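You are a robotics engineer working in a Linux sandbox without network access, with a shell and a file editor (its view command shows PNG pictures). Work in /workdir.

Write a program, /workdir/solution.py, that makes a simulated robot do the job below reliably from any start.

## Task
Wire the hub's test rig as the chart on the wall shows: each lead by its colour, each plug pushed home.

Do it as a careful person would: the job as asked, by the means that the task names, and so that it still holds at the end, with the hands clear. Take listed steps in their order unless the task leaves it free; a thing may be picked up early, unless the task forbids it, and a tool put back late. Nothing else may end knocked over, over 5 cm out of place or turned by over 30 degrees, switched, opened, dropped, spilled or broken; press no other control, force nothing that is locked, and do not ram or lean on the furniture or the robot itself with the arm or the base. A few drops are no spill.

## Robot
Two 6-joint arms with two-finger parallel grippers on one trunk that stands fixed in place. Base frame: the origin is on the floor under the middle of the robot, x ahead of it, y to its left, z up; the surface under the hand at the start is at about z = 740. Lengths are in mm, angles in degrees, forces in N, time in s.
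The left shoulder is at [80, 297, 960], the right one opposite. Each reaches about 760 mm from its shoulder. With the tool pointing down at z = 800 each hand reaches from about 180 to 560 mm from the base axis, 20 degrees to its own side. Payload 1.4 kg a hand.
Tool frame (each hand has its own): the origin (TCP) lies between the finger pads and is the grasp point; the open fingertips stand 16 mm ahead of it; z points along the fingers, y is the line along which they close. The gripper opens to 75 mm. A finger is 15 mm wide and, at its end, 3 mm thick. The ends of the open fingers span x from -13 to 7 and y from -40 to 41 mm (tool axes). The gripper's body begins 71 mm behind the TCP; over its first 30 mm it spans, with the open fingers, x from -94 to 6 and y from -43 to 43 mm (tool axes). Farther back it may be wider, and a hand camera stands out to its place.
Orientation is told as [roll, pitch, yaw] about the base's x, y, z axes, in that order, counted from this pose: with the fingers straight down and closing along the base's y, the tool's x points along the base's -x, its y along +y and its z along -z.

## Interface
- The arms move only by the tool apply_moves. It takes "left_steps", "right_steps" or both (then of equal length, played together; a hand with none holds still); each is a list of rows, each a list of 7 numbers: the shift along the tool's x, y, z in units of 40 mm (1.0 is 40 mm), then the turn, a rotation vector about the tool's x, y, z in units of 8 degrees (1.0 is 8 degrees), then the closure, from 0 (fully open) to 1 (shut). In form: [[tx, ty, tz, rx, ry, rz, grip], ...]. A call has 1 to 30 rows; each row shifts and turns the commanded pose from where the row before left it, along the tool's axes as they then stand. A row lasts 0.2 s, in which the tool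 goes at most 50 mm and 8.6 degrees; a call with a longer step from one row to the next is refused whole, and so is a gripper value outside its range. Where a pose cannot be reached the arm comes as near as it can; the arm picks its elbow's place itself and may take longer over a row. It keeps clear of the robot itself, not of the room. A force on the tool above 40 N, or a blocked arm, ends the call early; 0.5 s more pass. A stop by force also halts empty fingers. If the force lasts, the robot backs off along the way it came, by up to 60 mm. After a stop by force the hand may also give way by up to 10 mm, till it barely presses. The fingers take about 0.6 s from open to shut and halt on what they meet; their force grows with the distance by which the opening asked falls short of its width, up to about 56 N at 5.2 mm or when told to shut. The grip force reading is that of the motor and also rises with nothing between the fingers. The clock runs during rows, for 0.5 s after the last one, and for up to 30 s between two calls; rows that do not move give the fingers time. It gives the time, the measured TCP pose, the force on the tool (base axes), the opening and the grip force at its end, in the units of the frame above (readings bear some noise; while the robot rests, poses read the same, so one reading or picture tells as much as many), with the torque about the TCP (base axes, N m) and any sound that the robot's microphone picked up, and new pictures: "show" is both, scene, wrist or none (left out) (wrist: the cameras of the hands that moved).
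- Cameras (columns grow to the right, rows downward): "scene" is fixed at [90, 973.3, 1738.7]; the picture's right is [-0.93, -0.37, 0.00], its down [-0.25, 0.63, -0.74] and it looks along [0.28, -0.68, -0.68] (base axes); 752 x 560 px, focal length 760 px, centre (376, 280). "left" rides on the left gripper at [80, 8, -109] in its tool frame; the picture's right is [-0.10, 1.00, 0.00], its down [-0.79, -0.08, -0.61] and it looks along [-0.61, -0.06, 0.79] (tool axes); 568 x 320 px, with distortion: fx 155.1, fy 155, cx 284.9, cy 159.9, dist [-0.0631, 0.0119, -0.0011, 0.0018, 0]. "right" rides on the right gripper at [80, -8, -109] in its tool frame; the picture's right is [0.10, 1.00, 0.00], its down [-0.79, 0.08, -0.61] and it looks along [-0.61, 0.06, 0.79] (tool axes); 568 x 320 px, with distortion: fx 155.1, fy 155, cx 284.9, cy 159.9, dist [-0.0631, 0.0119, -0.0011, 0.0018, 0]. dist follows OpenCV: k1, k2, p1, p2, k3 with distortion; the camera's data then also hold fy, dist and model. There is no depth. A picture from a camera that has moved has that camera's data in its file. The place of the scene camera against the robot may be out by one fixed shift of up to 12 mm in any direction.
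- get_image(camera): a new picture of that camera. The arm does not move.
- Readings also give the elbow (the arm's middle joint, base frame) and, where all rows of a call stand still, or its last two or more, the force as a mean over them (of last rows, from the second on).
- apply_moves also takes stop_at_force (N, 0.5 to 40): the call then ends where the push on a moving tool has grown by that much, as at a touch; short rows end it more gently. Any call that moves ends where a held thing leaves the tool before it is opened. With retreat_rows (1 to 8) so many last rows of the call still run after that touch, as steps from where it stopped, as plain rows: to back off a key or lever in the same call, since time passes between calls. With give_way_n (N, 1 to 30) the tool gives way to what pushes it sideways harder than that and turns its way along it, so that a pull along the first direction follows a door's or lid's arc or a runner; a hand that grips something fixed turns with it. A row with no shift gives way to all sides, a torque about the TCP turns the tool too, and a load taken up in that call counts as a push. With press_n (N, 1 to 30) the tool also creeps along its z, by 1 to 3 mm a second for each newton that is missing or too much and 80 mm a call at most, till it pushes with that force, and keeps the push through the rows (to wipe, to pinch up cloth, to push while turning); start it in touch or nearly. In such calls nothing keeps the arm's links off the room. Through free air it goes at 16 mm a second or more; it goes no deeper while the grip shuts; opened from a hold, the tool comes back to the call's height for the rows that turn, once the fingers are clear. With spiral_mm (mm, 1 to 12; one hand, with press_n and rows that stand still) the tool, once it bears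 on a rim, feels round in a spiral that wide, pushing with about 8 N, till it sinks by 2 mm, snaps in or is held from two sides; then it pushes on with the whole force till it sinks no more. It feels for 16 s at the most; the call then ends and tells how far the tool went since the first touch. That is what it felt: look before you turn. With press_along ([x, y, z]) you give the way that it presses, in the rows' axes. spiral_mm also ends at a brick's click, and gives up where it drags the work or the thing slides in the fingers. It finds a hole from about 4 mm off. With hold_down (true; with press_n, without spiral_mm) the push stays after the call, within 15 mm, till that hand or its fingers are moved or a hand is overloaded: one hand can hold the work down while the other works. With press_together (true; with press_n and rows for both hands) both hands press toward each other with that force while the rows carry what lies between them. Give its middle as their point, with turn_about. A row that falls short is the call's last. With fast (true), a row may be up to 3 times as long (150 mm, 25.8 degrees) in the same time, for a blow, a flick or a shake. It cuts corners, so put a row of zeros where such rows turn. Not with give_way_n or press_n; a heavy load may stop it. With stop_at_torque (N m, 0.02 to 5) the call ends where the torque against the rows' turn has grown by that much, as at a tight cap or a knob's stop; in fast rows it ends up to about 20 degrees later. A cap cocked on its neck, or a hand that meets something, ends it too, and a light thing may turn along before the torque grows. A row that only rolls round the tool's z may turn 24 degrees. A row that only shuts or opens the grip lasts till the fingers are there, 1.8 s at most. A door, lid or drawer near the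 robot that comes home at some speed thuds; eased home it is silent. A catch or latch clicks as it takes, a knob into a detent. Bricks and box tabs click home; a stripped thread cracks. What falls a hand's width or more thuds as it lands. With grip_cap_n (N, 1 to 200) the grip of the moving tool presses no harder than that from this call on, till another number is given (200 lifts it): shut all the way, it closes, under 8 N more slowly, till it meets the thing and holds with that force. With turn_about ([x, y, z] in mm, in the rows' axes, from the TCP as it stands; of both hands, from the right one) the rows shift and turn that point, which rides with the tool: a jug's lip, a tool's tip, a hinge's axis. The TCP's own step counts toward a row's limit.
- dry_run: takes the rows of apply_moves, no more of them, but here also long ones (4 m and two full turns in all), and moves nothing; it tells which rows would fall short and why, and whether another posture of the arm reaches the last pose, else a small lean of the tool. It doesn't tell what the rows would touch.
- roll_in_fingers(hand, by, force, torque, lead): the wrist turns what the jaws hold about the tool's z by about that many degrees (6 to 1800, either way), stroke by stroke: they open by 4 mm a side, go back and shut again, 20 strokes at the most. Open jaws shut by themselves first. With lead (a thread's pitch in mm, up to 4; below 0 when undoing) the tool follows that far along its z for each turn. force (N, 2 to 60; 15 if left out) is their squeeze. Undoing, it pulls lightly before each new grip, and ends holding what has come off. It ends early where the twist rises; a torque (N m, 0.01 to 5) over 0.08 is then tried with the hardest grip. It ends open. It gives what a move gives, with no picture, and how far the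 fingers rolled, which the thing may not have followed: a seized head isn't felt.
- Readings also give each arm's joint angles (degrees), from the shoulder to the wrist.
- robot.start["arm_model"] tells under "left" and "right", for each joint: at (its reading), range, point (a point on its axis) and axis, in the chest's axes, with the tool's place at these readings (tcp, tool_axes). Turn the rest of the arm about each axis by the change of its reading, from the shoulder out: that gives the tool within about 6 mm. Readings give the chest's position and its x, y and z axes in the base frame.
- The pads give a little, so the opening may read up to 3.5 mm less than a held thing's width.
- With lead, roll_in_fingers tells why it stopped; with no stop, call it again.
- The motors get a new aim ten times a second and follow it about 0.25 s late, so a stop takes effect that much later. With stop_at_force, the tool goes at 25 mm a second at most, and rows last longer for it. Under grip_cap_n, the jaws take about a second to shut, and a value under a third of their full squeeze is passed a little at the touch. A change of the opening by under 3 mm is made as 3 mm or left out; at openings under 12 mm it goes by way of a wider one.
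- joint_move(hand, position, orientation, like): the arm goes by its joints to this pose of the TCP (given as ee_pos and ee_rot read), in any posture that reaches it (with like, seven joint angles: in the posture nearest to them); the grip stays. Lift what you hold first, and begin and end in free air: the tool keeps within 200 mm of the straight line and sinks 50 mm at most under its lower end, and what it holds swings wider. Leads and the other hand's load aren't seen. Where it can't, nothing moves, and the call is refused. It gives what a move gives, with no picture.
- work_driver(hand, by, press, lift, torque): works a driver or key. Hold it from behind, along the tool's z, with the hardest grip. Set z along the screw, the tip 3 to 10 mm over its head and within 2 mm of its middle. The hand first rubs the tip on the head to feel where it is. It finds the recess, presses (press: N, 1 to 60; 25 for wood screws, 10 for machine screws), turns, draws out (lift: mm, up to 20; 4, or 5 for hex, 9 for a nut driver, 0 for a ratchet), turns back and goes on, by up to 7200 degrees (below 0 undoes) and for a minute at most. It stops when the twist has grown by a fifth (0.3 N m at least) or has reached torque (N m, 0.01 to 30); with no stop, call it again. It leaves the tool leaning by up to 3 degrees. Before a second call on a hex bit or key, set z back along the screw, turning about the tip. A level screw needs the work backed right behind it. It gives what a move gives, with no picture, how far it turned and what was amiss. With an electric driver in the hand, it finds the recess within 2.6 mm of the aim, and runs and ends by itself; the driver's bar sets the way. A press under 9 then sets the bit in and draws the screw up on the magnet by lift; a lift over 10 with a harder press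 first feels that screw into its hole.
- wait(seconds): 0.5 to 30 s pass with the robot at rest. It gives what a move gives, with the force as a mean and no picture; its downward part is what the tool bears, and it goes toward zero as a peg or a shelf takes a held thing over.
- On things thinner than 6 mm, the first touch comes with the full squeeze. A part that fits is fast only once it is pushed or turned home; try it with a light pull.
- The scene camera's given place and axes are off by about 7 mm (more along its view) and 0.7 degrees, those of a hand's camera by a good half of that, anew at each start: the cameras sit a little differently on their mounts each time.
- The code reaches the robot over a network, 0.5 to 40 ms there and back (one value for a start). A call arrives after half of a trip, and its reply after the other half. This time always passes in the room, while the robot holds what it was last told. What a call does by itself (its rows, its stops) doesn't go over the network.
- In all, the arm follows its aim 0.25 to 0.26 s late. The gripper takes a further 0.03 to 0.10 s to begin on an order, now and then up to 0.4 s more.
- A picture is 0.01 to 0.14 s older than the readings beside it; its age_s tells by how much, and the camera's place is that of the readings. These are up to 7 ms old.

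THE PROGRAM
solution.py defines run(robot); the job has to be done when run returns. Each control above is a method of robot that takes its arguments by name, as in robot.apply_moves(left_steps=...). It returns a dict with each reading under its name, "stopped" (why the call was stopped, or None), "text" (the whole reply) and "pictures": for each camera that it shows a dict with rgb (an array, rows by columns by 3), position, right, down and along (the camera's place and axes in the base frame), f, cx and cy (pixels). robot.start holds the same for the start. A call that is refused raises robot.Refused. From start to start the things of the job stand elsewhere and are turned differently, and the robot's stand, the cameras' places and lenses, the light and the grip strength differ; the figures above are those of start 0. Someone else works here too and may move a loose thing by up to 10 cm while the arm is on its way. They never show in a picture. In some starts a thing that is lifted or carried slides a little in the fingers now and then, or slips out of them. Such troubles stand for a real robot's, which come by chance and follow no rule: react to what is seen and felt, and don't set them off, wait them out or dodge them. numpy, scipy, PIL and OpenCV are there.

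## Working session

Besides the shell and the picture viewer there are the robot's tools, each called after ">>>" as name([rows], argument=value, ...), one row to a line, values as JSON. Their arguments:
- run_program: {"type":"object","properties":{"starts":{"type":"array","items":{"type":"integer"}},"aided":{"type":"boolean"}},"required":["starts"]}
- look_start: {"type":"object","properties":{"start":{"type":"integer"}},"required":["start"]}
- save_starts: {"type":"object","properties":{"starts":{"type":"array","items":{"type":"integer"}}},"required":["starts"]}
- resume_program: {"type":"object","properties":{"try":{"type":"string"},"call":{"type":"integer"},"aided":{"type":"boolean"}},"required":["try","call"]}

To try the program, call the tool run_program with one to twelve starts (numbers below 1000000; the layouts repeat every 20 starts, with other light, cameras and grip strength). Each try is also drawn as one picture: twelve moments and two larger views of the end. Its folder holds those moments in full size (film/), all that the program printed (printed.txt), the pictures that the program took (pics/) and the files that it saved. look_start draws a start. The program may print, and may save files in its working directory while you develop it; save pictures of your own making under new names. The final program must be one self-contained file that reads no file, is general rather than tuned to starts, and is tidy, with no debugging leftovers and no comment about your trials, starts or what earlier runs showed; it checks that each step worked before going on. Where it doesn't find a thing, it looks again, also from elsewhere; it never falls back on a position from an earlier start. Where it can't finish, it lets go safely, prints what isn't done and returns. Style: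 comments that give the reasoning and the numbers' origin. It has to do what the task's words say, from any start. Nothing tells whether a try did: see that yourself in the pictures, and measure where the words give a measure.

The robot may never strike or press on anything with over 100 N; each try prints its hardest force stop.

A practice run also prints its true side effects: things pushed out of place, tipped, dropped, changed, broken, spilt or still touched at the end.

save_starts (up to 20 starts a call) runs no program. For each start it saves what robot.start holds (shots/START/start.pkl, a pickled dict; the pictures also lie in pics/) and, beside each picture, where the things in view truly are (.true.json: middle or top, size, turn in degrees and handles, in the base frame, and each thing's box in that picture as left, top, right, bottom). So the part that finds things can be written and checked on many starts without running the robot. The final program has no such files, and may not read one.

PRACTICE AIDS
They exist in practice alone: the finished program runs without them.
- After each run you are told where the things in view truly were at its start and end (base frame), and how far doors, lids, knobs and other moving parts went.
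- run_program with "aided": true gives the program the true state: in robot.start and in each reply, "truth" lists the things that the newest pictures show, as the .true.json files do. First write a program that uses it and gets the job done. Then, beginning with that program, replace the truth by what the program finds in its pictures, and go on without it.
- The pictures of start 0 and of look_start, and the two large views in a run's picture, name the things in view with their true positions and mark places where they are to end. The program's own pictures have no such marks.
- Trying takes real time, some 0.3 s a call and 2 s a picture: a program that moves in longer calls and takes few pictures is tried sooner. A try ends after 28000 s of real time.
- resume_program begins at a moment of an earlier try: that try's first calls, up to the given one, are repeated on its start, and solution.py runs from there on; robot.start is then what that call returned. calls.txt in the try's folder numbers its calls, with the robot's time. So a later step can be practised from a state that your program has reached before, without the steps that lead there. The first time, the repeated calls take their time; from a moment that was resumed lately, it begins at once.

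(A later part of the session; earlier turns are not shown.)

```bash
cd /workdir; cat src/50_hand.py
```

```text
# ------------------------------------------------------------ handling a plug

LEAN = 40.0     # leaning so far, the gripper's body clears the tall boxes and its camera the bench
BODY = -13.2    # where the fingertips' middle takes a plug: on its body, 7 mm clear of the box when it is home
FACE = -1.8     # where a tip that misses its socket comes to rest
CAPTURE = 1.2   # a socket's chamfer takes a tip that lands this far off
SQUASH = 0.9    # in a full grip the opening reads this much less than the width held


def grasp_of(plug, lean=LEAN, station=BODY, reverse=False):
    """The tool's pose in the frame of a lying plug: fingertips on the bench, `station` mm along the plug."""
    sin, cos = np.sin(np.radians(lean)), np.cos(np.radians(lean))
    tool = leaning([-16 * sin, 0, 16 * cos + 6.2 * sin - plug.body[2] / 2], lean)
    return pose(euler(yaw=180 * reverse), (station, 0, 0)) @ tool


def hand_points(gap):
    """Points all over the fingers, the gripper's body and its camera, in the tool frame."""
    pieces = finger_pieces(gap, 4) + finger_pieces(0, 3)
    pieces.append(np.array([(x, y, z) for z in (-71, -101) for x in (-94, 6) for y in (-43, 43)], float))
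    pieces.append(np.array([(x, y, z) for z in (-100, -140) for x in (60, 105) for y in (-25, 25)], float))
    parts = np.linspace(0, 1, 7)[:, None, None, None]
    return np.concatenate([(parts * p + (1 - parts) * p[:, None]).reshape(-1, 3) for p in pieces])


def is_clear(tool, gap, seated):
    """Whether the hand can come straight down to this pose without meeting the boxes or the seated plugs."""
    x, y, z = carry(tool, hand_points(gap)).T
    for left, right, _, top, *_ in FRONTS:
        if np.any((x > -3.5) & (-y > left - 4) & (-y < right + 4) & (z < top + 5)):
            return False
    for s, kind in (SOCKETS[name] for name in seated):
        half = np.where(x > -29, PLUGS[kind].body[1] / 2 + 2, 4.5)
        if np.any((x > -42) & (np.abs(y + s) < half) & (z < 7)):
            return False
    return True


def held_at(view, T):
    """The pose in the tool frame of a plug that lay at T: the jaws have centred and squared it."""
    seen = inverse(view.tool) @ T
    return pose(turn([0, np.degrees(np.arctan2(-seen[2, 0], seen[0, 0])), 0]), (seen[0, 3], 0.3, seen[2, 3]))


def from_hand(view):
    """The same picture with its camera's pose in the tool frame."""
    seen = copy.copy(view)
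    seen.T, seen.tool = inverse(view.tool) @ view.T, np.eye(4)
    return seen


class Hole:
    """What is known of where a socket lies as seen from the held plug: a chance for each offset (y, z)."""

    def __init__(self, spread):
        self.offsets = np.stack(np.meshgrid(*[np.arange(-4, 4.01, 0.25)] * 2), -1).reshape(-1, 2)
        self.untried = np.ones(len(self.offsets))
        self.spread = spread
        self.face = FACE
        self.expect(FACE)

    def expect(self, face):
        """A tip that meets the face early is farther from the camera than was thought, and so lower."""
        self.face = np.clip(face, -5, 0.5)
        early = max(0, FACE - 0.5 - self.face)
        off = (self.offsets - (0, 0.5 * early)) / np.add(self.spread, (0, 0.3 * early))
        self.chances = self.untried * (1 + (off ** 2).sum(1) / 4) ** -3

    def taken(self, landing):
        return 0.92 / (1 + np.exp((np.abs(self.offsets - landing).max(1) - CAPTURE) / 0.15))

    def chance(self, landing):
        return self.chances @ self.taken(landing) / self.chances.sum()

    def best(self):
        return max(self.offsets, key=self.chance)

    def missed(self, landing):
        self.untried *= 1 - self.taken(landing)


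class Hand(Arm):
    """An arm that can take a plug, push it into a socket or lay it down."""

    overshoot = 0.0   # how far beyond its stance the tool has to be sent; learnt as it goes
    pull = np.zeros(6)   # the strain of the held plug's cord on the joints
    droop = 0.07

    def take(self, goal, opening, height, leeway=2.2, flatten=False):
        """Come down on a thing of this height and shut the fingers; they open only just above it, to part cords.

        Returns a picture, or None if they stay more than `leeway` too high.
        A twisted cord may hold a plug's tail up by 4 mm. To `flatten` that,
        the plug is first held lightly and so much higher, and pressed down.
        """
        self.opening, self.pull = 2, np.zeros(6)
        self.travel(shift(z=height + 14) @ goal)
        self.look('above')
        self.move(shift(z=height + 4) @ goal, step=12)
        self.grip(opening)
        stop = shift(z=4 * flatten) @ goal
        for depth in (1.0, 3.5):
            self.move(shift(z=-depth) @ stop, step=3.5)
            high = self.look('down').tool[2, 3] - stop[2, 3]
            log('down', nudge_of(inverse(goal) @ self.tool())[3:], self.tool()[:3, 3] - goal[:3, 3], self.force())   #DBG
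            if high < 1.0:
                break
        if high > leeway:
            return None
        self.grip(0)
        if flatten:
            self.pause(4)
            self.go(grip_cap_n=3)
            q = self.angles_for(goal)
            self.send(q + self.lead(q, [0, 0, 16], (0, 0, -10)), 15)
            self.pause(2)
            self.send(q + self.lead(q, [0, 0, 16], (0, 0, -1)), 45)
            self.go()
            self.pause(2)
            self.go(grip_cap_n=200)
        return self.look('shut')

    def holds(self, plug):
        return abs(self.gap() + SQUASH - plug.body[1]) < 0.9

    def let_go(self, width):
        """Open the fingers a little and draw them out upwards."""
        self.grip(width + 8)
        here = self.tool(self.bound_for)
        self.move(here @ shift(z=-12), step=12)
        self.move(shift(z=20) @ here @ shift(z=-25))

    def lay_down(self, goal, low=False):
        """Take what is held to this pose of the tool, or as near as the hand can come down."""
        width = self.gap()
        goal = shift(z=max(0.5, BENCH - 1 - carry(goal, hand_points(width + 12))[:, 2].min())) @ goal
        self.travel(shift(z=12) @ goal, goal[2, 3] + 14 if low else 32, step=20 if low else 30)
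        self.look('lay')
        self.move(goal, step=5)
        self.go()
        self.let_go(width + 4)

    def landing(self, q, tip, x):
        """The posture in which a swing of the wrist alone brings the tip to the plane x, and where it meets it."""
        for _ in range(3):
            q = q + self.WRIST_PITCH * (x - carry(self.tool(q), tip)[0]) / self.rates(q, tip)[0, 3]
        return q, carry(self.tool(q), tip)

    def stand_off(self, target, tip):
        """Come down to 6 mm before `target`, so that a swing of the wrist will land the tool there.

        The shoulder sticks and slips by millimetres, so it makes one steady
        move, repeated if it ends too far out. The rest is left to aim().
        """
        spot = carry(target, tip)
        stance = self.tool(self.landing(self.angles_for(target), tip, spot[0] - 6)[0])
        for again in range(3):
            if again:
                self.move(stance @ shift(z=-14))
            self.move(stance @ shift(z=self.overshoot - 5), step=15)
            self.move(stance @ shift(z=self.overshoot), step=3)
            view = self.look('standoff')
            short = carry(inverse(view.tool), stance[:3, 3])[2]
            self.overshoot += 0.5 * np.clip(short, -2, 2)
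            log('short', short, self.overshoot)   #DBG
            if abs(short) < 1.3:
                break
        return view

    def aim(self, spot, tip):
        """Step the elbow and the wrist's yaw until the swing lands on the spot. Returns the miss that is left."""
        for k in range(7):
            q = self.angles()
            touch, lands = self.landing(q, tip, spot[0])
            miss, rates = spot - lands, self.rates(touch, tip)
            log('miss', miss[1:])   #DBG
            if np.abs(miss).max() < 0.35 + 0.1 * k or k == 6:
                break
            step = np.r_[0, 0, np.linalg.solve(rates[:, 2:5], miss), 0]
            if abs(step[2]) > 3:   # more would tilt the plug by as many degrees
                break
            if abs(step[2]) < 0.45:
                step = np.r_[0, 0, 0, 0, np.linalg.solve(rates[:2, 3:5], miss[:2])[1], 0]
            else:
                step[3] += (self.landing(touch, tip, spot[0] - 6)[0] - q)[3]
            command = self.commanded()
            moved = np.abs(step) > 0.08
            lead = np.sign(step) * np.maximum(0.8 * self.LAG, np.sign(step) * (command - q) + 0.06)   # it sticks under less
            if k == 0 or np.any(self.strain() * step < 0):
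                lead = np.sign(step) * 0.8 * self.LAG + self.strain()
            command[moved] = (q + 0.85 * step + lead)[moved]
            self.send(command, 5)
            self.go()
        return miss

    def pressing(self, q, tip, force):
        """The command that, in posture q, pushes the tip straight ahead with this force, friction overcome."""
        ahead = self.angles_for(shift(1) @ self.tool(q), q) - q
        friction = self.LAG * np.clip(ahead / 0.03, -1, 1) * np.clip(force / 8, -1, 1)
        return q + self.lead(q, tip, (force, 0, -self.droop * force)) + friction + self.pull

    def feel(self, tip, mouth, tag):
        """End the moves and see where the held plug's tip has got to, counted from the socket's mouth."""
        view = self.look(tag)
        log(tag, carry(inverse(mouth) @ view.tool, tip), 'rot', turn_of(view.tool @ inverse(leaning([0, 0, 0], LEAN))), 'F', self.force(), self.gap(), self.heard)   #DBG
        return carry(inverse(mouth) @ view.tool, tip)

    def plug_in(self, kind, held, socket, sure):
        """Push the held plug home. `held` is its pose in the tool frame, `sure` whether that is well known."""
        plug = PLUGS[kind]
        mouth = shift(y=-SOCKETS[socket][0])
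        self.droop = np.random.choice([0, 0.07, 0.14]); log('TRY', socket.replace(' ', '_'), kind, self.droop)   #DBG

        def target(offset=(0, 0), x=FACE):
            return mouth @ shift(x - plug.tip[0], *offset) @ inverse(held)

        tip = carry(held, [plug.tip[0], 0, 0])
        self.travel(shift(-16, 0, 20) @ target(), step=35)
        self.look('far')
        if not self.holds(plug):
            return False
        view = self.stand_off(target(), tip)
        seen = fit_plug([from_hand(view)], plug, held, near(held, [2, 0.5, 2.5, 0.5, 5, 1]))[0]
        slid = nudge_of(inverse(held) @ seen)
        log('slid', slid, carry(inverse(held) @ seen, [plug.tip[0], 0, 0])[2])   #DBG
        if abs(slid[4]) > 14 or abs(slid[2]) > 4 or not self.holds(plug):
            return False
        sure = sure and abs(slid[2] - 0.5) < 2.2 and abs(slid[4]) < 7
        held = held @ nudge(slid * ([0, 0.6, 0.2, 0, 0.2, 0.5] if sure else 1))
        tip = carry(held, [plug.tip[0], 0, 0])
        hole = Hole((0.5, 0.6 if sure else 1.0))
        for attempt in range(7):
            offset, face = hole.best(), hole.face
            spot = carry(mouth, [face + 0.2, *offset])
            if np.abs(self.aim(spot, tip)).max() > 1.0:
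                self.move(self.tool() @ shift(z=-14))
                self.stand_off(target(offset, face), tip)
                self.aim(spot, tip)
            # The touch: the wrist swings on until it would press with 2.5 N.
            start, command = self.angles(), self.commanded()
            touch = self.landing(start, tip, face)[0]
            self.pull = self.strain()
            command[3:] = (touch + self.pull)[3:]
            command[3] += self.lead(touch, tip, (2.5, 0, 0))[3] + self.LAG[3] * np.sign(touch[3] - start[3])
            log('pull', self.pull[3:])   #DBG
            self.heard = ""
            self.send(command, 5)
            first = self.feel(tip, mouth, 'touch')
            if not -6 < first[0] < 2.5:
                return False
            if hole.chance(first[1:]) > 0.35 * hole.chance(offset) or attempt and first[0] > face + 0.5:
                # A push of 12 N leaves a tip that the chamfer has taken about a millimetre deeper.
                self.send(self.pressing(self.angles(), tip, 12), 22)
                self.pause()
                self.send(command, 45)
                second = self.feel(tip, mouth, 'probe')
                if second[0] - first[0] > 0.55 or second[0] > 0.8:
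                    return self.push_home(plug, held, mouth)
                hole.missed(second[1:])
                hole.expect(second[0])
            else:
                hole.expect(first[0] + 0.1)
            q = self.angles()
            back = self.landing(q, tip, first[0] - 6)[0]
            self.send(back + self.pull + self.LAG * np.sign(back - q), 6)
            self.look('back')
        return False

    def push_home(self, plug, held, mouth, forces=(22, 27)):
        """Push until the catch snaps, which takes up to 20 N.

        The command runs some 200 mm ahead of the soft arm for that. It comes
        back within the same call, or the arm would be taken to be blocked.
        """
        tip, home = carry(held, [plug.tip[0], 0, 0]), mouth @ inverse(held)
        self.heard = ""
        for force in forces:
            q = self.angles_for(shift(0.6 * (home[0, 3] - self.tool()[0, 3])) @ self.tool(), self.angles())
            self.send(self.pressing(q, tip, force), 25)
            self.pause(2)
            self.send(self.pressing(q, tip, 1.5), 45)
            place = self.feel(tip, mouth, 'push')
            if "snap" in self.heard:
                return True
            if abs(place[2]) > 3.5 or self.tool()[0, 3] > home[0, 3] + 2:   # the plug has given way in the fingers
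                break
        return False

    def withdraw(self):
        """Draw a plug that did not go home out of its socket again."""
        q = self.angles()
        self.send(self.pressing(q, np.zeros(3), -6), 15)
        self.bound_for = q
        self.move(shift(-28) @ self.tool(), step=25)
```

```bash
cd /workdir; cat src/60_job.py
```

```text
# ------------------------------------------------------- looking for the plugs

def mouth_of(socket):
    return shift(y=-SOCKETS[socket][0])


def plug_for(socket):
    return PLUGS[SOCKETS[socket][1]]


def postures(socket):
    """The models of this socket's plug: lying flat and, unless it is round, on its side."""
    kind = SOCKETS[socket][1]
    return [PLUGS[kind]] + ([ON_SIDE[kind]] if kind in ON_SIDE else [])


def watching(x, y, lean):
    """The tool's pose from which its camera sees this place on the bench sharply, and the rig's front beyond it."""
    sin, cos = np.sin(np.radians(lean)), np.cos(np.radians(lean))
    back, above = 80 * cos + 109 * sin, 109 * cos - 80 * sin     # the camera, from the tool
    ahead = (32 + above - BENCH) * np.tan(np.radians(lean + 2))  # 12 degrees inside the picture's edge
    return leaning([min(x - ahead + back, -55), y, 32], lean)


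class Loose:
    """A plug on the bench, taken to be the one for this socket. `rest` is how much of the views speaks against it."""

    def __init__(self, colour, socket, place, views, bench):
        self.colour, self.socket, self.bench = colour, socket, bench
        fits = [(*fit_lying(views, plug, place), plug) for plug in postures(socket)]
        self.rest, self.place, self.plug = min(fits, key=lambda fit: fit[0] + 0.2 * (fit[2] is not plug_for(socket)))
        self.cord = trace(bench.share(colour), self.place)


class Scout:
    """The two hands, which take turns, and what their cameras find."""

    def __init__(self, robot):
        self.robot, self.finder = robot, RigFinder()
        self.left, self.right = (Hand(robot, side, self.finder, np.eye(4)) for side in ("left", "right"))
        self.active = self.right
        self.seated = set()
        self.expected = {}   # for each lead: the places where its loose plugs should be
        self.phantoms = []   # where a plug seemed to lie, but none was felt

    def empty_sockets(self, colour):
        return [name for name in CHART[colour] if name not in self.seated]

    def park(self, hand):
        side = 1 if hand is self.left else -1
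        for height in (70, 32, 110):
            here = hand.tool(hand.bound_for)
            if here[2, 3] < 100:   # the elbow can't fold enough to rise straight from the bench's front edge
                hand.travel(leaning([-110, here[1, 3], height], 20))
            hand.move(inverse(hand.rig_pose()) @ leaning([300, side * 480, 1000], 10, side * 30))
            if hand.go():
                break

    def use(self, hand):
        if hand is not self.active:
            self.park(self.active)
            self.active = hand
        return hand

    def hands_for(self, y):
        """Both hands, that on whose side y lies first; near the middle the hand at work goes on."""
        y += self.active.rig_pose()[1, 3] + (25 if self.active is self.left else -25)
        return (self.left, self.right) if y > 0 else (self.right, self.left)

    def hand_for(self, socket, place):
        """The hand that reaches both socket and plug, or else the plug."""
        home = shift(3) @ mouth_of(socket) @ grasp_of(plug_for(socket))
        for hand in self.hands_for(home[1, 3]):
            if hand.reaches(home, leaning([max(place[0], -160), place[1], BENCH + 15], 25)):
                return hand
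        return self.hands_for(place[1])[0]

    def find_rig(self):
        picture = self.robot.start["pictures"]["scene"]
        for _ in range(3):
            scene = View(picture)
            rig = self.finder.discover(scene, scene.told)
            if rig is not None:
                self.left.rig = self.right.rig = shift(rig[0, 3], rig[1, 3], BENCH_HEIGHT - BENCH)
                return True
            self.park(self.left)   # the arms may hide it
            self.park(self.right)
            picture = self.robot.get_image(camera="scene")["pictures"]["scene"]
        return False

    @staticmethod
    def look_from(hand, goals, tag):
        """A picture from the first of these poses that the hand reaches, drawn to its own side if need be."""
        for pull in range(0, 300, 25):
            for goal in goals:
                goal = shift(y=pull if hand.side == "left" else -pull) @ goal
                if hand.reaches(goal):
                    hand.travel(goal)
                    return [hand.look(tag)]
        return []

    def survey(self):
        """Let each hand learn its own errors, and map the bench on the way."""
        bench = Bench()
        for hand, row in ((self.left, (280, 120, -20)), (self.right, (370, 520, 670))):
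            self.use(hand)
            high = self.look_from(hand, [leaning([-140, -row[1], 120], 25)], 'survey')
            high += self.look_from(hand, [leaning([-110, -row[1] + 40, 80], 35, -15)], 'survey')
            near = sum((self.look_from(hand, [leaning([-70, -s, 45], 22)], 'scan') for s in row), [])
            hand.grip(20)
            far = sum((self.look_from(hand, [leaning([-190, -s, 35], -8), leaning([-160, -s, 40], 10)], 'scan')
                       for s in row[::-1]), [])
            hand.find_fingers([high + near, far])
            log('fingers', hand.state, [v.fixed for v in high + near + far])   #DBG
            for view in near + far:
                view.tool = view.T @ inverse(hand.mount())
            bench.add(near + far)
        for colour, sockets in CHART.items():
            self.expected[colour] = [np.array([-100.0, mouth_of(name)[1, 3], 0]) for name in sockets]
            self.expected[colour] = self.spots(bench, colour) or self.expected[colour]

    def spots(self, bench, colour):
        """The most plug-like places of this colour, one for each empty socket at most."""
        sockets, rated = self.empty_sockets(colour), []
        # A plug on its side looks round.
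        for score, place in spot_plugs(bench.share(colour), {SOCKETS[name][1] for name in sockets} | {"round"}):
            score -= 0.15 * sum(apart(place, phantom) < 8 for phantom in self.phantoms)
            score -= max(0, min(apart(place, there) for there in self.expected[colour]) - 150) / 800
            rated.append((score, place))
        rated.sort(key=lambda spot: -spot[0])
        log('spots', colour, [(s[0], s[1].round()) for s in rated[:4]])   #DBG
        return [place for score, place in rated if score > (0.45 if colour == "grey" else 0.58)][:len(sockets)]

    def hover(self, hand, x, y, sides=(40, -40), tag='hover'):
        self.use(hand).opening = 10
        sides = sorted(sides, key=lambda side: abs(y + side - hand.tool()[1, 3]))
        return sum((self.look_from(hand, [watching(x, y + side, lean) for lean in (25, 10, -5)], tag)
                    for side in sides), [])

    def search(self, bench, colour, x, y):
        """Look farther and farther round the point where a plug was expected."""
        row = sorted(range(20, -700, -135), key=lambda there: abs(there - y))
        for points in ([(x - 70, y)], [(-40, y + 110), (-40, y - 110), (-160, y - 110), (-160, y + 110)],
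                       [(x, y) for y in sorted(row[2:]) for x in (-60, -200)]):
            for x, y in points:
                bench.add(self.hover(self.hands_for(y)[0], x, np.clip(y, -700, 30), (0,), 'search'))
            spots = self.spots(bench, colour)
            if len(spots) == len(self.empty_sockets(colour)) or spots and len(points) > 1:
                break
        return spots

    def identify(self, colour, spots, views, bench):
        """Tell which socket each plug is for: by its kind if that shows, else so that the cord is not crossed."""
        spots, sockets = sorted(spots, key=lambda place: -place[1]), self.empty_sockets(colour)
        if len(spots) < len(sockets):
            sockets.sort(key=lambda name: abs(mouth_of(name)[1, 3] - spots[0][1]))
        orders = [sockets] if plug_for(sockets[0]) is plug_for(sockets[-1]) else [sockets, sockets[::-1]]
        ways = [[Loose(colour, *pair, views, bench) for pair in zip(order, spots)] for order in orders]
        return min(ways, key=lambda way: sum(loose.rest for loose in way) + 0.3 * (way is not ways[0]))

    def sight(self, colour, urgency):
        """Find the lead's loose plugs, the most urgent one first, and look at that one closely."""
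        places = self.expected[colour]
        aim = np.mean([behind(place, 12.5) for place in places if apart(place, places[0]) < 110], 0)
        socket = min(self.empty_sockets(colour), key=lambda name: abs(mouth_of(name)[1, 3] - aim[1]))
        for attempt in range(3):
            views = self.hover(self.hand_for(socket, aim), *aim[:2])
            bench = Bench().add(views)
            spots = self.spots(bench, colour)
            if len(spots) < (1 if attempt else len(self.empty_sockets(colour))):
                spots = self.search(bench, colour, *aim[:2])
            if not spots:
                log('NOT FOUND', colour, truth(colour))   #DBG
                return []
            plugs = sorted(self.identify(colour, spots, views, bench), key=urgency, reverse=True)
            self.expected[colour] = [loose.place for loose in plugs]
            socket, off = plugs[0].socket, behind(plugs[0].place, 12.5) - aim
            if -20 < off[0] < 50 and abs(off[1]) < 55:
                break
            aim = aim + off
        log('SIGHT', socket, [(p.place, p.rest, len(p.cord)) for p in plugs], 'truth', truth(colour))   #DBG
        return plugs

    def inspect(self):
        """Look along the sockets. Returns the poses of the plugs that may have come loose; those gone are struck off."""
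        views, doubtful = [], {}
        row = (-40, 60, 160, 270, 380, 490, 590, 690)
        for s in row if self.active is self.left else row[::-1]:
            hand = self.use(self.hands_for(-s)[0])
            hand.opening = 0
            views += self.look_from(hand, [leaning([-62, -s, 34], 22)], 'inspect')
        for colour, sockets in CHART.items():
            for socket in self.seated.intersection(sockets):
                mouth = mouth_of(socket)
                close = [view for view in views if view.fixed and abs(view.T[1, 3] - mouth[1, 3]) < 170]
                empty = [x for x in (self.finder.mouth_likeness(view, socket) for view in close) if x is not None]
                T = fit_plug(close, plug_for(socket), mouth, near(mouth, [4, 1, 1, 2, 4, 4]))[0]
                log('INSPECT', socket, np.array(empty), nudge_of(inverse(mouth) @ T), truth(colour))   #DBG
                if empty and np.mean(sorted(empty)[-2:]) > 0.72:   # a mouth with a plug in it stays under 0.62
                    self.seated.remove(socket)
                    self.expected[colour].append(np.array([-60, mouth[1, 3], 0]))
                elif T[0, 3] < -4.5 or abs(heading(T)) > 7:
                    doubtful[socket] = T
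        return doubtful


# -------------------------------------------------------------------- the job

class Grasp:
    """A way to take a loose plug: by its body, or by its cord at a station behind that."""

    def __init__(self, loose, place, station, lean, reverse):
        self.loose, self.station, self.lean, self.reverse = loose, station, lean, reverse
        self.point = place                        # where the fingers come down
        self.place = behind(place, station)       # where the plug would lie if its cord were straight
        self.width, self.height = loose.plug.body[1:] if station == BODY else (4, loose.plug.body[2] / 2 + 3)
        self.direct = (station, lean, reverse) == (BODY, LEAN, False)   # only this one fits before a socket

    def tool(self, place, lean=None, roll=0):
        """The tool's pose with the plug at this place; another lean or a roll tilts the plug with the hand."""
        plug, lean = self.loose.plug, self.lean if lean is None else lean
        lift = shift(z=22 * np.sin(np.radians(abs(lean - self.lean))))
        return lift @ lying_at(plug, *place) @ nudge([0, 0, 0, roll, 0, 0]) @ grasp_of(plug, lean, self.station, self.reverse)


class Job(Scout):
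    def __init__(self, robot):
        super().__init__(robot)
        self.bights = {colour: bight(colour) for colour in CHART}
        self.tried = []             # points where the fingers have come down without getting a plug's body
        self.on_top = []            # places where a plug was laid from above, so no cord lies over it
        self.failures = Counter()   # by socket: plugs that did not go home
        self.rolls = (55, -55)

    # --- planning

    def taken_room(self, colour, planned=False):
        """The bights of the other leads that are plugged in, and if `planned` of all that come before this one."""
        before = list(CHART)[:list(CHART).index(colour)] if planned else []
        maps = [bights for other, bights in self.bights.items()
                if other in before or other != colour and self.seated.intersection(CHART[other])]
        return np.max(maps + [np.full_like(self.bights[colour], -99)], 0)

    def best_grasp(self, hand, loose, direct):
        """The grasp that promises most. A plug under seated cords is better drawn out by its own than lifted."""
        clutter, room = loose.bench.clutter([loose]), self.taken_room(loose.colour)
        free = any(apart(loose.place, place) < 30 for place in self.on_top)
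        holds = [(behind(loose.place, -BODY), BODY)] + [(place, -38 - 6 * k) for k, place in enumerate(loose.cord)][1::2]
        options = []
        for (point, station), lean, reverse in itertools.product(holds, (LEAN, 25, 10, -5), (False, True)):
            grasp = Grasp(loose, point, station, lean, reverse)
            if abs((point[2] + 180 * reverse + 180) % 360 - 180) > 100:
                continue
            beside = grasp.width / 2 + np.arange(2.0, 8)
            cost = 0 if grasp.direct and direct else 0.9 + abs(lean - 20) / 200
            cost += 4 * mean_at(clutter, point, grid(range(-10, 8), np.r_[beside, -beside]))[0]
            cost += 1.5 * mean_at(clutter, point, grid(range(-45, -10, 2), range(-16, 17, 2)))[0]
            cost += 1.2 * sum(apart(point, there) < 8 for there in self.tried)
            if station != BODY:
                cost += 0.5 - station / 200 - 0.5 * mean_at(loose.bench.share(loose.colour), point, grid([-4, 0, 4], [0]))[0]
            if not free:
                cost += 1.2 * ramp(mean_at(room, point, [(-10, 0)])[0], -6, 6)
            options.append((cost, grasp))
        for cost, grasp in sorted(options, key=lambda option: option[0]):
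            goal = grasp.tool(grasp.place)
            if hand.reaches(goal, shift(z=25) @ goal) and is_clear(goal, grasp.width + 12, self.seated):
                log('GRASP', hand.side, (grasp.station, grasp.lean, grasp.reverse), cost, min(o[0] for o in options))   #DBG
                return grasp
        return None

    def staging_costs(self, hand, loose, mate):
        """Places for a plug that is to go in next, with their costs: free, turned to the rig and towards its socket."""
        here, mouth = loose.place, mouth_of(loose.socket)
        stride = 70 if hand.reaches(mouth @ grasp_of(loose.plug)) else 130   # else the other hand has to get it
        wanted = here[1] + np.clip(mouth[1, 3] - here[1], -stride, stride)
        places = grid(range(-65, -190, -15), wanted + np.arange(-72, 73, 12),
                      {np.clip(here[2], -most, most) for most in (20, 55, 85, 180)})
        costs = np.abs(places - [-85, wanted, 0]) @ [1 / 200, 1 / 150, 1 / 60]
        costs += 0.6 * ramp(intrusion(self.taken_room(loose.colour), loose.plug, places), -5, 15)
        return places, costs + self.crowding(loose.bench.clutter([loose]), loose, mate, places)

    def waiting_costs(self, loose, mate, both):
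        """Places for a plug that has to wait out of the way; with `both`, there must be room for its mate beside it."""
        places = grid(range(-50, -215, -7), loose.place[1] + np.arange(-112, 113, 7), [np.clip(loose.place[2], -35, 35)])
        room, plugs = self.taken_room(loose.colour, True), [loose, mate] if both else [loose]
        clutter = loose.bench.clutter(plugs)
        costs = np.abs(places - loose.place) @ [1 / 400, 1 / 200, 0]
        for plug in plugs:
            its = places + [0, 33 * np.sign(plug.place[1] - loose.place[1]), 0]
            costs += np.maximum(intrusion(room, plug.plug, its) + 4, 0) / 8
            costs += self.crowding(clutter, plug, None if both else mate, its)
        return places, costs

    @staticmethod
    def crowding(clutter, loose, mate, places):
        """The cost of lying on other leads, beyond the plug's mate (which would twist the cord) or off the bench."""
        costs = 4 * mean_at(clutter, places, grid(range(-36, 9, 2), range(-18, 19, 2)))
        costs += 1.5 * mean_at(clutter, places, grid(range(-100, -36, 3), range(-8, 9, 2)))
        if mate:
            costs += 1.5 * ramp((places[:, 1] - mate.place[1]) * np.sign(loose.place[1] - mate.place[1]), 26, 10)
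        return costs + 99 * (np.abs(places[:, 1] + 353) > 378)   # the bench reaches from y = 46 to -752

    def best_place(self, hand, grasp, places, costs, roll):
        """The cheapest place that the hand reaches, and the tool's pose there. It had best allow a direct grasp."""
        best, least = None, 50
        for k in np.argsort(costs):
            if costs[k] > least:
                break
            direct = lying_at(grasp.loose.plug, *places[k]) @ grasp_of(plug_for(grasp.loose.socket))
            cost = costs[k] + 0.7 * (not any(each.reaches(direct) for each in (self.left, self.right)))
            for lean in range(int(grasp.lean), -6, -15) if cost < least else []:
                goal = grasp.tool(places[k], lean, roll)
                if hand.reaches(goal, shift(z=22) @ goal) and is_clear(goal, 28, self.seated):
                    best, least = (places[k], goal), cost
                    break
        return best

    # --- doing

    def pick_up(self, loose, direct):
        """Take hold of a plug and get it out from under the seated ones. Returns the hand and its grasp, or None."""
        first = self.hand_for(loose.socket, loose.place)
        for hand in (first, self.left if first is self.right else self.right):
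            grasp = self.best_grasp(hand, loose, direct)
            if grasp:
                break
        else:
            log('NO GRASP')   #DBG
            self.phantoms.append(loose.place)
            return None
        goal, by_body = grasp.tool(grasp.place), grasp.station == BODY
        view = self.use(hand).take(goal, grasp.width + 12, grasp.height, 5 if by_body else 2.2,
                                   direct and grasp.direct and self.failures[loose.socket] % 2 == 1)
        # The width between the fingers tells the plug's kind better than the pictures do. A cord reads under 3 mm.
        felt = [(socket, plug) for socket in [loose.socket] + self.empty_sockets(loose.colour)
                for plug in postures(socket) if by_body and view and hand.holds(plug)]
        log('shut', view is not None, hand.gap(), view and view.tool[2, 3] - goal[2, 3])   #DBG
        if not felt:
            self.tried.append(grasp.point)
            if by_body and view and hand.gap() < 3:
                self.phantoms.append(loose.place)
            if by_body or not view or hand.gap() > 4:
                hand.let_go(max(grasp.width, hand.gap()))
                return None
        else:
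            loose.socket, loose.plug = felt[0]
            grasp.held = held_at(view, lying_at(loose.plug, *loose.place))
            grasp.direct &= view.tool[2, 3] - goal[2, 3] < 2.2 and loose.plug is plug_for(loose.socket)
        front = max(behind(grasp.place, -10)[0], grasp.point[0])
        hand.move(shift(min(0, -46 - front), 0, 6) @ goal, step=20)
        return hand, grasp

    def set_aside(self, hand, grasp, places, costs, lifted=False):
        """Lay the held plug down in the best of these places; one that lay on its side is rolled over."""
        loose, rolls = grasp.loose, (0,)
        if grasp.station == BODY and loose.plug is not plug_for(loose.socket):
            self.rolls = self.rolls[::-1]   # which way the cord's twist lets it lie flat is not known
            rolls = self.rolls + rolls
        found = next(filter(None, (self.best_place(hand, grasp, places, costs, roll) for roll in rolls)), None)
        place, goal = found or (grasp.place, grasp.tool(grasp.place))
        # Sliding keeps the lead flat and draws it out from under others, but the fingers must not meet any.
        way = np.linspace(grasp.point, behind(place, -grasp.station), 12)
        low = not lifted and View.sample(self.taken_room(loose.colour), on_map(way, grid([0], [-9, 9]))).max() < 0
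        log('ASIDE', place, low, found is not None)   #DBG
        hand.lay_down(goal, low)
        self.on_top += [] if low or grasp.station != BODY else [place]
        self.expected[loose.colour][0] = place

    def deliver(self, hand, grasp, mate):
        """Carry the held plug to its socket and push it home."""
        loose, (x, y, turned) = grasp.loose, grasp.place
        mouth = mouth_of(loose.socket)
        if mate:
            # Going sideways first opens the lead's U and leaves the mate well before the rig. Rising on the
            # way keeps the U from standing up, but only behind x = -110 are the seated cords low enough for it.
            x, way = min(x, -56), mouth[1, 3] - y
            crowded = x > -110 and any(abs(SOCKETS[name][0] + y) < 110 for name in self.seated)
            first = pose(euler(yaw=turned / 2), (x, y if crowded else y + np.clip(way, -55, 55), 20))
            hand.move(first @ inverse(grasp.held), shift(x, mouth[1, 3], 22) @ inverse(grasp.held), step=30)
        if hand.plug_in(SOCKETS[loose.socket][1], grasp.held, loose.socket, True):
            hand.let_go(loose.plug.body[1])
            self.seated.add(loose.socket)
            others = self.expected[loose.colour][1:] or [loose.place][:len(self.empty_sockets(loose.colour))]
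            self.expected[loose.colour] = [place + [0, 0.1 * (mouth[1, 3] - y), 0] for place in others]
            log('DONE', loose.socket, len(self.seated), hand.reading['time'])   #DBG
            return
        log('FAILED', loose.socket, hand.gap())   #DBG
        self.failures[loose.socket] += 1
        hand.withdraw()
        if hand.gap() < 2:   # it has slipped out somewhere on the way
            self.expected[loose.colour][0] = np.array([-80, (y + mouth[1, 3]) / 2, 0])
        else:
            loose.place = np.array([-80, mouth[1, 3], 0])
            self.set_aside(hand, grasp, *self.staging_costs(hand, loose, None), lifted=True)

    def make_room(self, colour):
        """Move the plugs of the later leads out of where this lead's cord is going to hang."""
        bights = self.bights[colour]
        centre = np.mean([mouth_of(name)[1, 3] for name in CHART[colour]])

        def in_the_way(loose):
            return intrusion(bights, loose.plug, loose.place)[0] > 3

        for other in list(CHART)[:list(CHART).index(colour):-1]:
            for _ in range(5):
                if not self.expected[other] or intrusion(bights, PLUGS["round"], self.expected[other]).max() < -4:
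                    break
                # The outer plug goes first, to leave room for the inner one.
                loose, mate = (self.sight(other, lambda p: (in_the_way(p), abs(p.place[1] - centre))) + [None] * 2)[:2]
                if not (loose and in_the_way(loose)):
                    break
                places, costs = self.waiting_costs(loose, mate, mate and in_the_way(mate))
                log('ROOM', colour, intrusion(bights, loose.plug, loose.place)[0], places[costs.argmin()], costs.min())   #DBG
                taken = self.pick_up(loose, False)
                if taken:
                    self.set_aside(*taken, places, costs)

    def step(self, colour):
        """Put the lead's next plug into its socket, or at least where it can be taken better. Returns whether it was seen.

        A cord keeps its U shape, so a plug drags its mate along. The one that
        has farthest to go outwards goes first: that opens the U, where moving
        inwards would wind it into a loop.
        """
        def outwards(loose):
            return (mouth_of(loose.socket)[1, 3] - loose.place[1]) * (1 if loose.socket == CHART[colour][0] else -1)

        loose, mate = (self.sight(colour, outwards) + [None] * 2)[:2]
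        taken = loose and self.pick_up(loose, True)
        if taken:
            hand, grasp = taken
            if grasp.direct and hand.reaches(shift(3) @ mouth_of(loose.socket) @ grasp_of(loose.plug)):
                self.deliver(hand, grasp, mate)
            else:
                self.set_aside(hand, grasp, *self.staging_costs(hand, loose, mate))
        return loose is not None

    def press_again(self, socket, T):
        """Take a plug where it sits in its socket and push it. Returns whether it was found home already."""
        plug, mouth = plug_for(socket), mouth_of(socket)
        T = shift(np.clip(T[0, 3], -6, 0)) @ mouth
        hand = self.use(self.hand_for(socket, place_of(T)))
        view = hand.take(shift(z=1) @ T @ grasp_of(plug), plug.body[1] + 9, plug.body[2])
        home = view is not None and hand.holds(plug) and not hand.push_home(plug, held_at(view, T), mouth, [22])
        log('AGAIN', socket, home, hand.gap())   #DBG
        hand.let_go(plug.body[1])
        return home

    def work(self):
        if not self.find_rig():
            return
        self.survey()
        for attempt in range(5):
            for colour in ORDER:
                if attempt == 0:
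                    self.make_room(colour)
                for _ in range(10):
                    if self.active.reading['time'] > CAP: log('CAP'); return self.inspect() if CAP > 500 else None   #DBG
                    if not self.empty_sockets(colour) or not self.step(colour):
                        break
            home = [self.press_again(socket, T) for socket, T in self.inspect().items()]
            if len(self.seated) == len(SOCKETS) and all(home):
                break

    def finish(self):
        self.active.grip(max(self.active.opening, self.active.gap() + 10))
        self.park(self.active)
        for colour in CHART:
            for socket in self.empty_sockets(colour):
                print("Not done: the %s lead is not in %s." % (colour, socket))


CAP = 820   #DBG
ORDER = list(CHART)   #DBG


def run(robot):
    robot = record(robot)   #DBG
    job = Job(robot)
    try:
        job.work()
    except Exception:   #DBG
        import traceback; log(traceback.format_exc()); print(traceback.format_exc()[-300:])   #DBG
    finally:
        job.seated |= set(SOCKETS) if len(job.seated) < 12 else set()   #DBG
        job.finish()
```

```bash
cd /workdir; ls dev; cat dev/dbg.py dev/data.py dev/maps.py dev/story.py dev/smoke.py; ls runs | tr '\n' ' '
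```

```text
__pycache__
a.png
b.png
ba.pkl
ba.py
build.sh
core.py
data.py
dbg.py
drv.py
exp.py
fitf.py
fitp.py
fitw.py
full.py
geo.py
gm.py
inh.py
insp.py
maps.pkl
maps.py
meas.py
mont.py
mos.py
pitch.py
plugs.py
pushes.py
rec.py
sc0.png
sc12.png
sc16.png
sc4.png
sc8.png
show.py
sid.py
sid2.py
smoke.py
story.py
t1.py
t2.py
tex.png
tex2.pkl
tries.py
when.py
import pickle, numpy as np, time
np.set_printoptions(precision=2,suppress=True,linewidth=200)
R=None; out=None
def fmt(x):
    if isinstance(x,(float,np.floating)): return '%.2f'%x
    if isinstance(x,(list,tuple)): return '('+' '.join(map(fmt,x))+')'
    return str(x)
def log(*a):
    if out: print(R.n,*map(fmt,a),file=out,flush=True)
def odd(r): return [l for l in r['text'].split('\n') if not l.startswith(('left_','right_','chest','time','left j','right j','stops so'))]
def dump(x): pickle.dump(x,R.f); R.f.flush()
def note(a,v,tag):
    dump(dict(n=R.n,tag=tag,side=a.side,T=v.T,tool=v.tool,fixed=v.fixed,marks=getattr(v,'landmarks',0),state=a.state.copy(),gap=v.gap,mount=a.mount(),rig=a.rig_pose(),q=a.angles(),truth=R.truth))
def truth(word):
    return [(t['name'].split()[1],t['centre'],t['yaw']+90,t.get('tilt')) for t in (R.truth or []) if word in t['name'] and 'plug' in t['name']]
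class Recorder:
    def __init__(s,robot):
        s._r=robot; s.start=robot.start; s.Refused=robot.Refused; s.n=0; s.truth=robot.start.get('truth'); s.f=open('notes.pkl','wb')
    def __getattr__(s,name):
        def f(**kw):
            s.n+=1; r=getattr(s._r,name)(**kw)
            if r.get('truth'): s.truth=r['truth']
            return r
        return f
def record(robot):
    global R,out
    R=Recorder(robot); out=open('out.txt','w'); return R
import sys,pickle,json,glob,os; sys.path.insert(0,'/workdir/dev')
import numpy as np, cv2
import core as C
np.set_printoptions(precision=2,suppress=True,linewidth=190)
def notes(run):
    f=open(f'/workdir/runs/{run}/notes.pkl','rb'); out=[]
    try:
        while True: out.append(pickle.load(f))
    except (EOFError,pickle.UnpicklingError): pass
    return out
def files(run): return sorted((f for f in glob.glob(f'/workdir/runs/{run}/pics/*.png') if 'scene' not in f and int(os.path.basename(f).split('_')[0])>0),key=lambda f:int(os.path.basename(f).split('_')[0]))
def views(run,tags=None,lo=0,hi=1e9):
    N=notes(run); Fs=files(run); out=[]
    for k,f in zip(N,Fs):
        if (tags is None or k['tag'] in tags) and lo<=k['n']<=hi:
            p=json.load(open(f[:-3]+'json')); p['rgb']=cv2.imread(f)[...,::-1]
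            v=C.View(p); v.__dict__.update(k); out.append(v)
    return out
def save(name,rgb): cv2.imwrite('/workdir/dev/'+name+'.png',np.clip(rgb,0,255).astype(np.uint8)[...,::-1])
def crop(v,P,w=84,h=56,sc=3.4,img=None):
    u=v.project(P); return cv2.resize(cv2.getRectSubPix(v.rgb if img is None else img,(w,h),tuple(map(float,u)))[::-1,::-1],None,fx=sc,fy=sc,interpolation=cv2.INTER_CUBIC)
def grid(ims,cols):
    ims=list(ims)
    while len(ims)%cols: ims.append(0*ims[0])
    return np.vstack([np.hstack(ims[i:i+cols]) for i in range(0,len(ims),cols)])
def label(im,t):
    im=np.ascontiguousarray(np.clip(im,0,255).astype(np.uint8)); cv2.putText(im,t,(3,12),0,0.42,(255,255,0),1); return im
from data import *
# maps.py scale cols batch:start... : the survey's map
ims=[]
for a in sys.argv[3:]:
    b,s=a.split(':')
    B=C.Bench().add(views(f'{b}_start{s}',['scan'],0,36))
    m=B.total[...,:3]/(B.weight[...,None]+1e-9); im=np.clip(np.exp(m)*140,0,255).astype(np.uint8).copy()
    for n,(at,kind) in C.SOCKETS.items(): cv2.circle(im,(int(50+at),2),3,(255,0,255),-1)
    ims.append(label(cv2.resize(im,None,fx=float(sys.argv[1]),fy=float(sys.argv[1]),interpolation=cv2.INTER_CUBIC),s))
save('a',grid(ims,int(sys.argv[2])))
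import sys,re
# story.py batch start... : one line for each step
def short(x): return x.replace('computer','pc').replace('tester','t').replace('network','net').replace('supply','sup').replace(' ','')
for s in sys.argv[2:]:
    print('==',s); line=''
    for l in open(f'/workdir/runs/{sys.argv[1]}_start{s}/out.txt'):
        w=l.split()
        if len(w)<2: continue
        n,t=w[0],w[1]; r=l.split(None,2)[2].strip() if len(w)>2 else ''
        nums=lambda x: ','.join(str(round(float(a))) for a in x.split())
        if t=='SIGHT':
            if line: print(line)
            m=re.match(r'(.*?) \(\(\[(.*?)\]',r); k=r.split('truth')[0].count('['); line=f"{n} {short(m[1])}{'/'*(k-1)} ({nums(m[2])})"
        elif t=='GRASP':
            m=re.findall(r'-?[\d.]+',r); line+=f" {r[0].upper()}"+('' if (m[0],m[1])==('-13.20','40.00') and 'False' in r else f"[{float(m[0]):.0f}/{float(m[1]):.0f}{'r' if 'True' in r else ''}]")+(f" c{float(m[2]):.1f}" if float(m[2])>.5 else '')
        elif t=='shut': line+=' HIGH' if 'False' in r else f" g{float(w[3]):.1f}"+(f'h{float(w[4]):.0f}' if float(w[4])>2 else '')
        elif t=='ROOM': line+=f" ROOM:{w[2]}{float(w[3]):.0f}"
        elif t=='touch': line+=' t'
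        elif t=='probe': line+='p'
        elif t=='push': line+='P'+('!' if 'snap' in r else '')
        elif t=='DONE': line+=f" DONE@{float(w[-1]):.0f}"
        elif t=='FAILED': line+=f" FAIL(g{float(w[-1]):.1f})"
        elif t=='ASIDE': line+=f" >({nums(re.search(r'\[(.*?)\]',r)[1])})"+('' if w[-2]=='True' else '^')+('' if w[-1]=='True' else '?')
        elif t=='halt': line+=f" <{n} {r[r.find("hand)")+6:][:22]}>" if 'reach' not in r else f' <{n} reach>'
        elif t=='NO': line+=' NOGRASP'
        elif t=='NOT': line+=f' | {n} NOTFOUND {w[3]}'
        elif t=='AGAIN': line+=f' | {n} AGAIN {r}'
        elif t=='INSPECT':
            m=re.match(r'(.*?) \[(.*?)\] \[(.*?)\]',r); e=sorted(map(float,m[2].split()))[-2:]
            if e and sum(e)/len(e)>.72: line+=f' | {n} GONE {m[1]}'
        elif t=='CAP' or 'Traceback' in l: line+=' '+t
    print(line)
from data import *
import time, dbg
class Fake:
    Refused=RuntimeError
    def __init__(s,start): s.start=start
class RR: n=0; truth=None
dbg.R=RR; dbg.out=sys.stdout
batch,s=sys.argv[1:3]; run=f'{batch}_start{s}'
start=pickle.load(open(f'/workdir/shots/{int(s)%20}/start.pkl','rb'))
J=C.Job(Fake(start))
V=views(run,['scan'],0,36)
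for h in (J.left,J.right):
    k=[v for v in V if v.side==h.side][-1]; h.state=k.state.copy(); h.rig=k.rig@C.inverse(C.nudge(k.state[12:]))
t=time.time(); B=C.Bench().add(V); print('map',time.time()-t)
for colour,sockets in C.CHART.items():
    J.expected[colour]=[np.array([-100.0,C.mouth_of(n)[1,3],0]) for n in sockets]
    t=time.time(); J.expected[colour]=J.spots(B,colour) or J.expected[colour]; print('   t',time.time()-t)
for colour in C.CHART:
    t=time.time()
    near=sorted(V,key=lambda v:abs(v.T[1,3]-J.expected[colour][0][1]))[:3]
    P=J.identify(colour,J.expected[colour],near,B); t1=time.time()
    print(colour,[(p.socket,p.place.round(),round(p.rest,1),len(p.cord),p.plug is C.plug_for(p.socket)) for p in P],round(t1-t,2))
    h=J.hand_for(P[0].socket,P[0].place); g=J.best_grasp(h,P[0],True); t2=time.time()
    pl,c=J.staging_costs(h,P[0],P[-1]); b=J.best_place(h,g,pl,c,0); t3=time.time()
    pl2,c2=J.waiting_costs(P[0],P[-1],True); b2=J.best_place(h,g,pl2,c2,0); t4=time.time()
    print('   stage',b and b[0].round(),c.min().round(2),'wait',b2 and b2[0].round(),c2.min().round(2),np.round([t2-t1,t3-t2,t4-t3],2), {o:C.intrusion(J.bights[o],C.PLUGS['round'],J.expected[colour]).round() for o in list(C.CHART)[:list(C.CHART).index(colour)] if C.intrusion(J.bights[o],C.PLUGS['round'],J.expected[colour]).max()>-4})
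002_start17 003_start17 004_start17 004_start37 004_start57 005_start17 006_start0 006_start11 006_start16 006_start2 006_start6 006_start9 007_start10 008_start10 009_start0 010_start0 011_start0 012_start0 013_start0 014_start1 014_start11 014_start13 014_start16 014_start3 014_start4 014_start5 014_start7 015_start1 015_start3 015_start4 015_start7 016_start1 016_start3 016_start4 016_start7 017_start1 017_start4 017_start7 018_start0 018_start1 018_start11 018_start13 018_start16 018_start2 018_start3 018_start4 018_start5 018_start6 018_start7 018_start9 019_start1 019_start10 019_start12 019_start14 019_start15 019_start17 019_start18 019_start19 019_start3 019_start4 019_start5 019_start8 
```

View /workdir/start0/pics/000_scene.png

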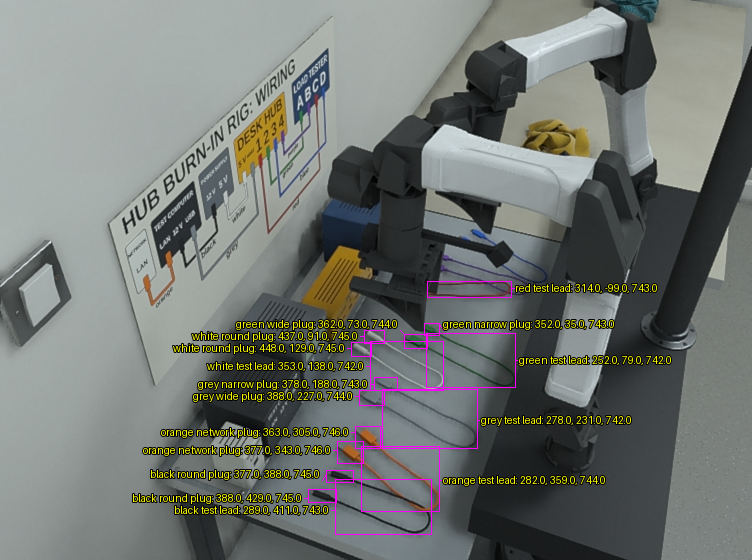

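```bash
cd /workdir/dev; python maps.py 0.85 2 018:0 019:1 018:2 019:3 019:4 019:5 018:6 018:7 019:8 018:9; cp a.png b.png; python maps.py 0.85 2 019:10 018:11 019:12 018:13 019:14 019:15 018:16 019:17 019:18 019:19
```

```text
(no output)
```

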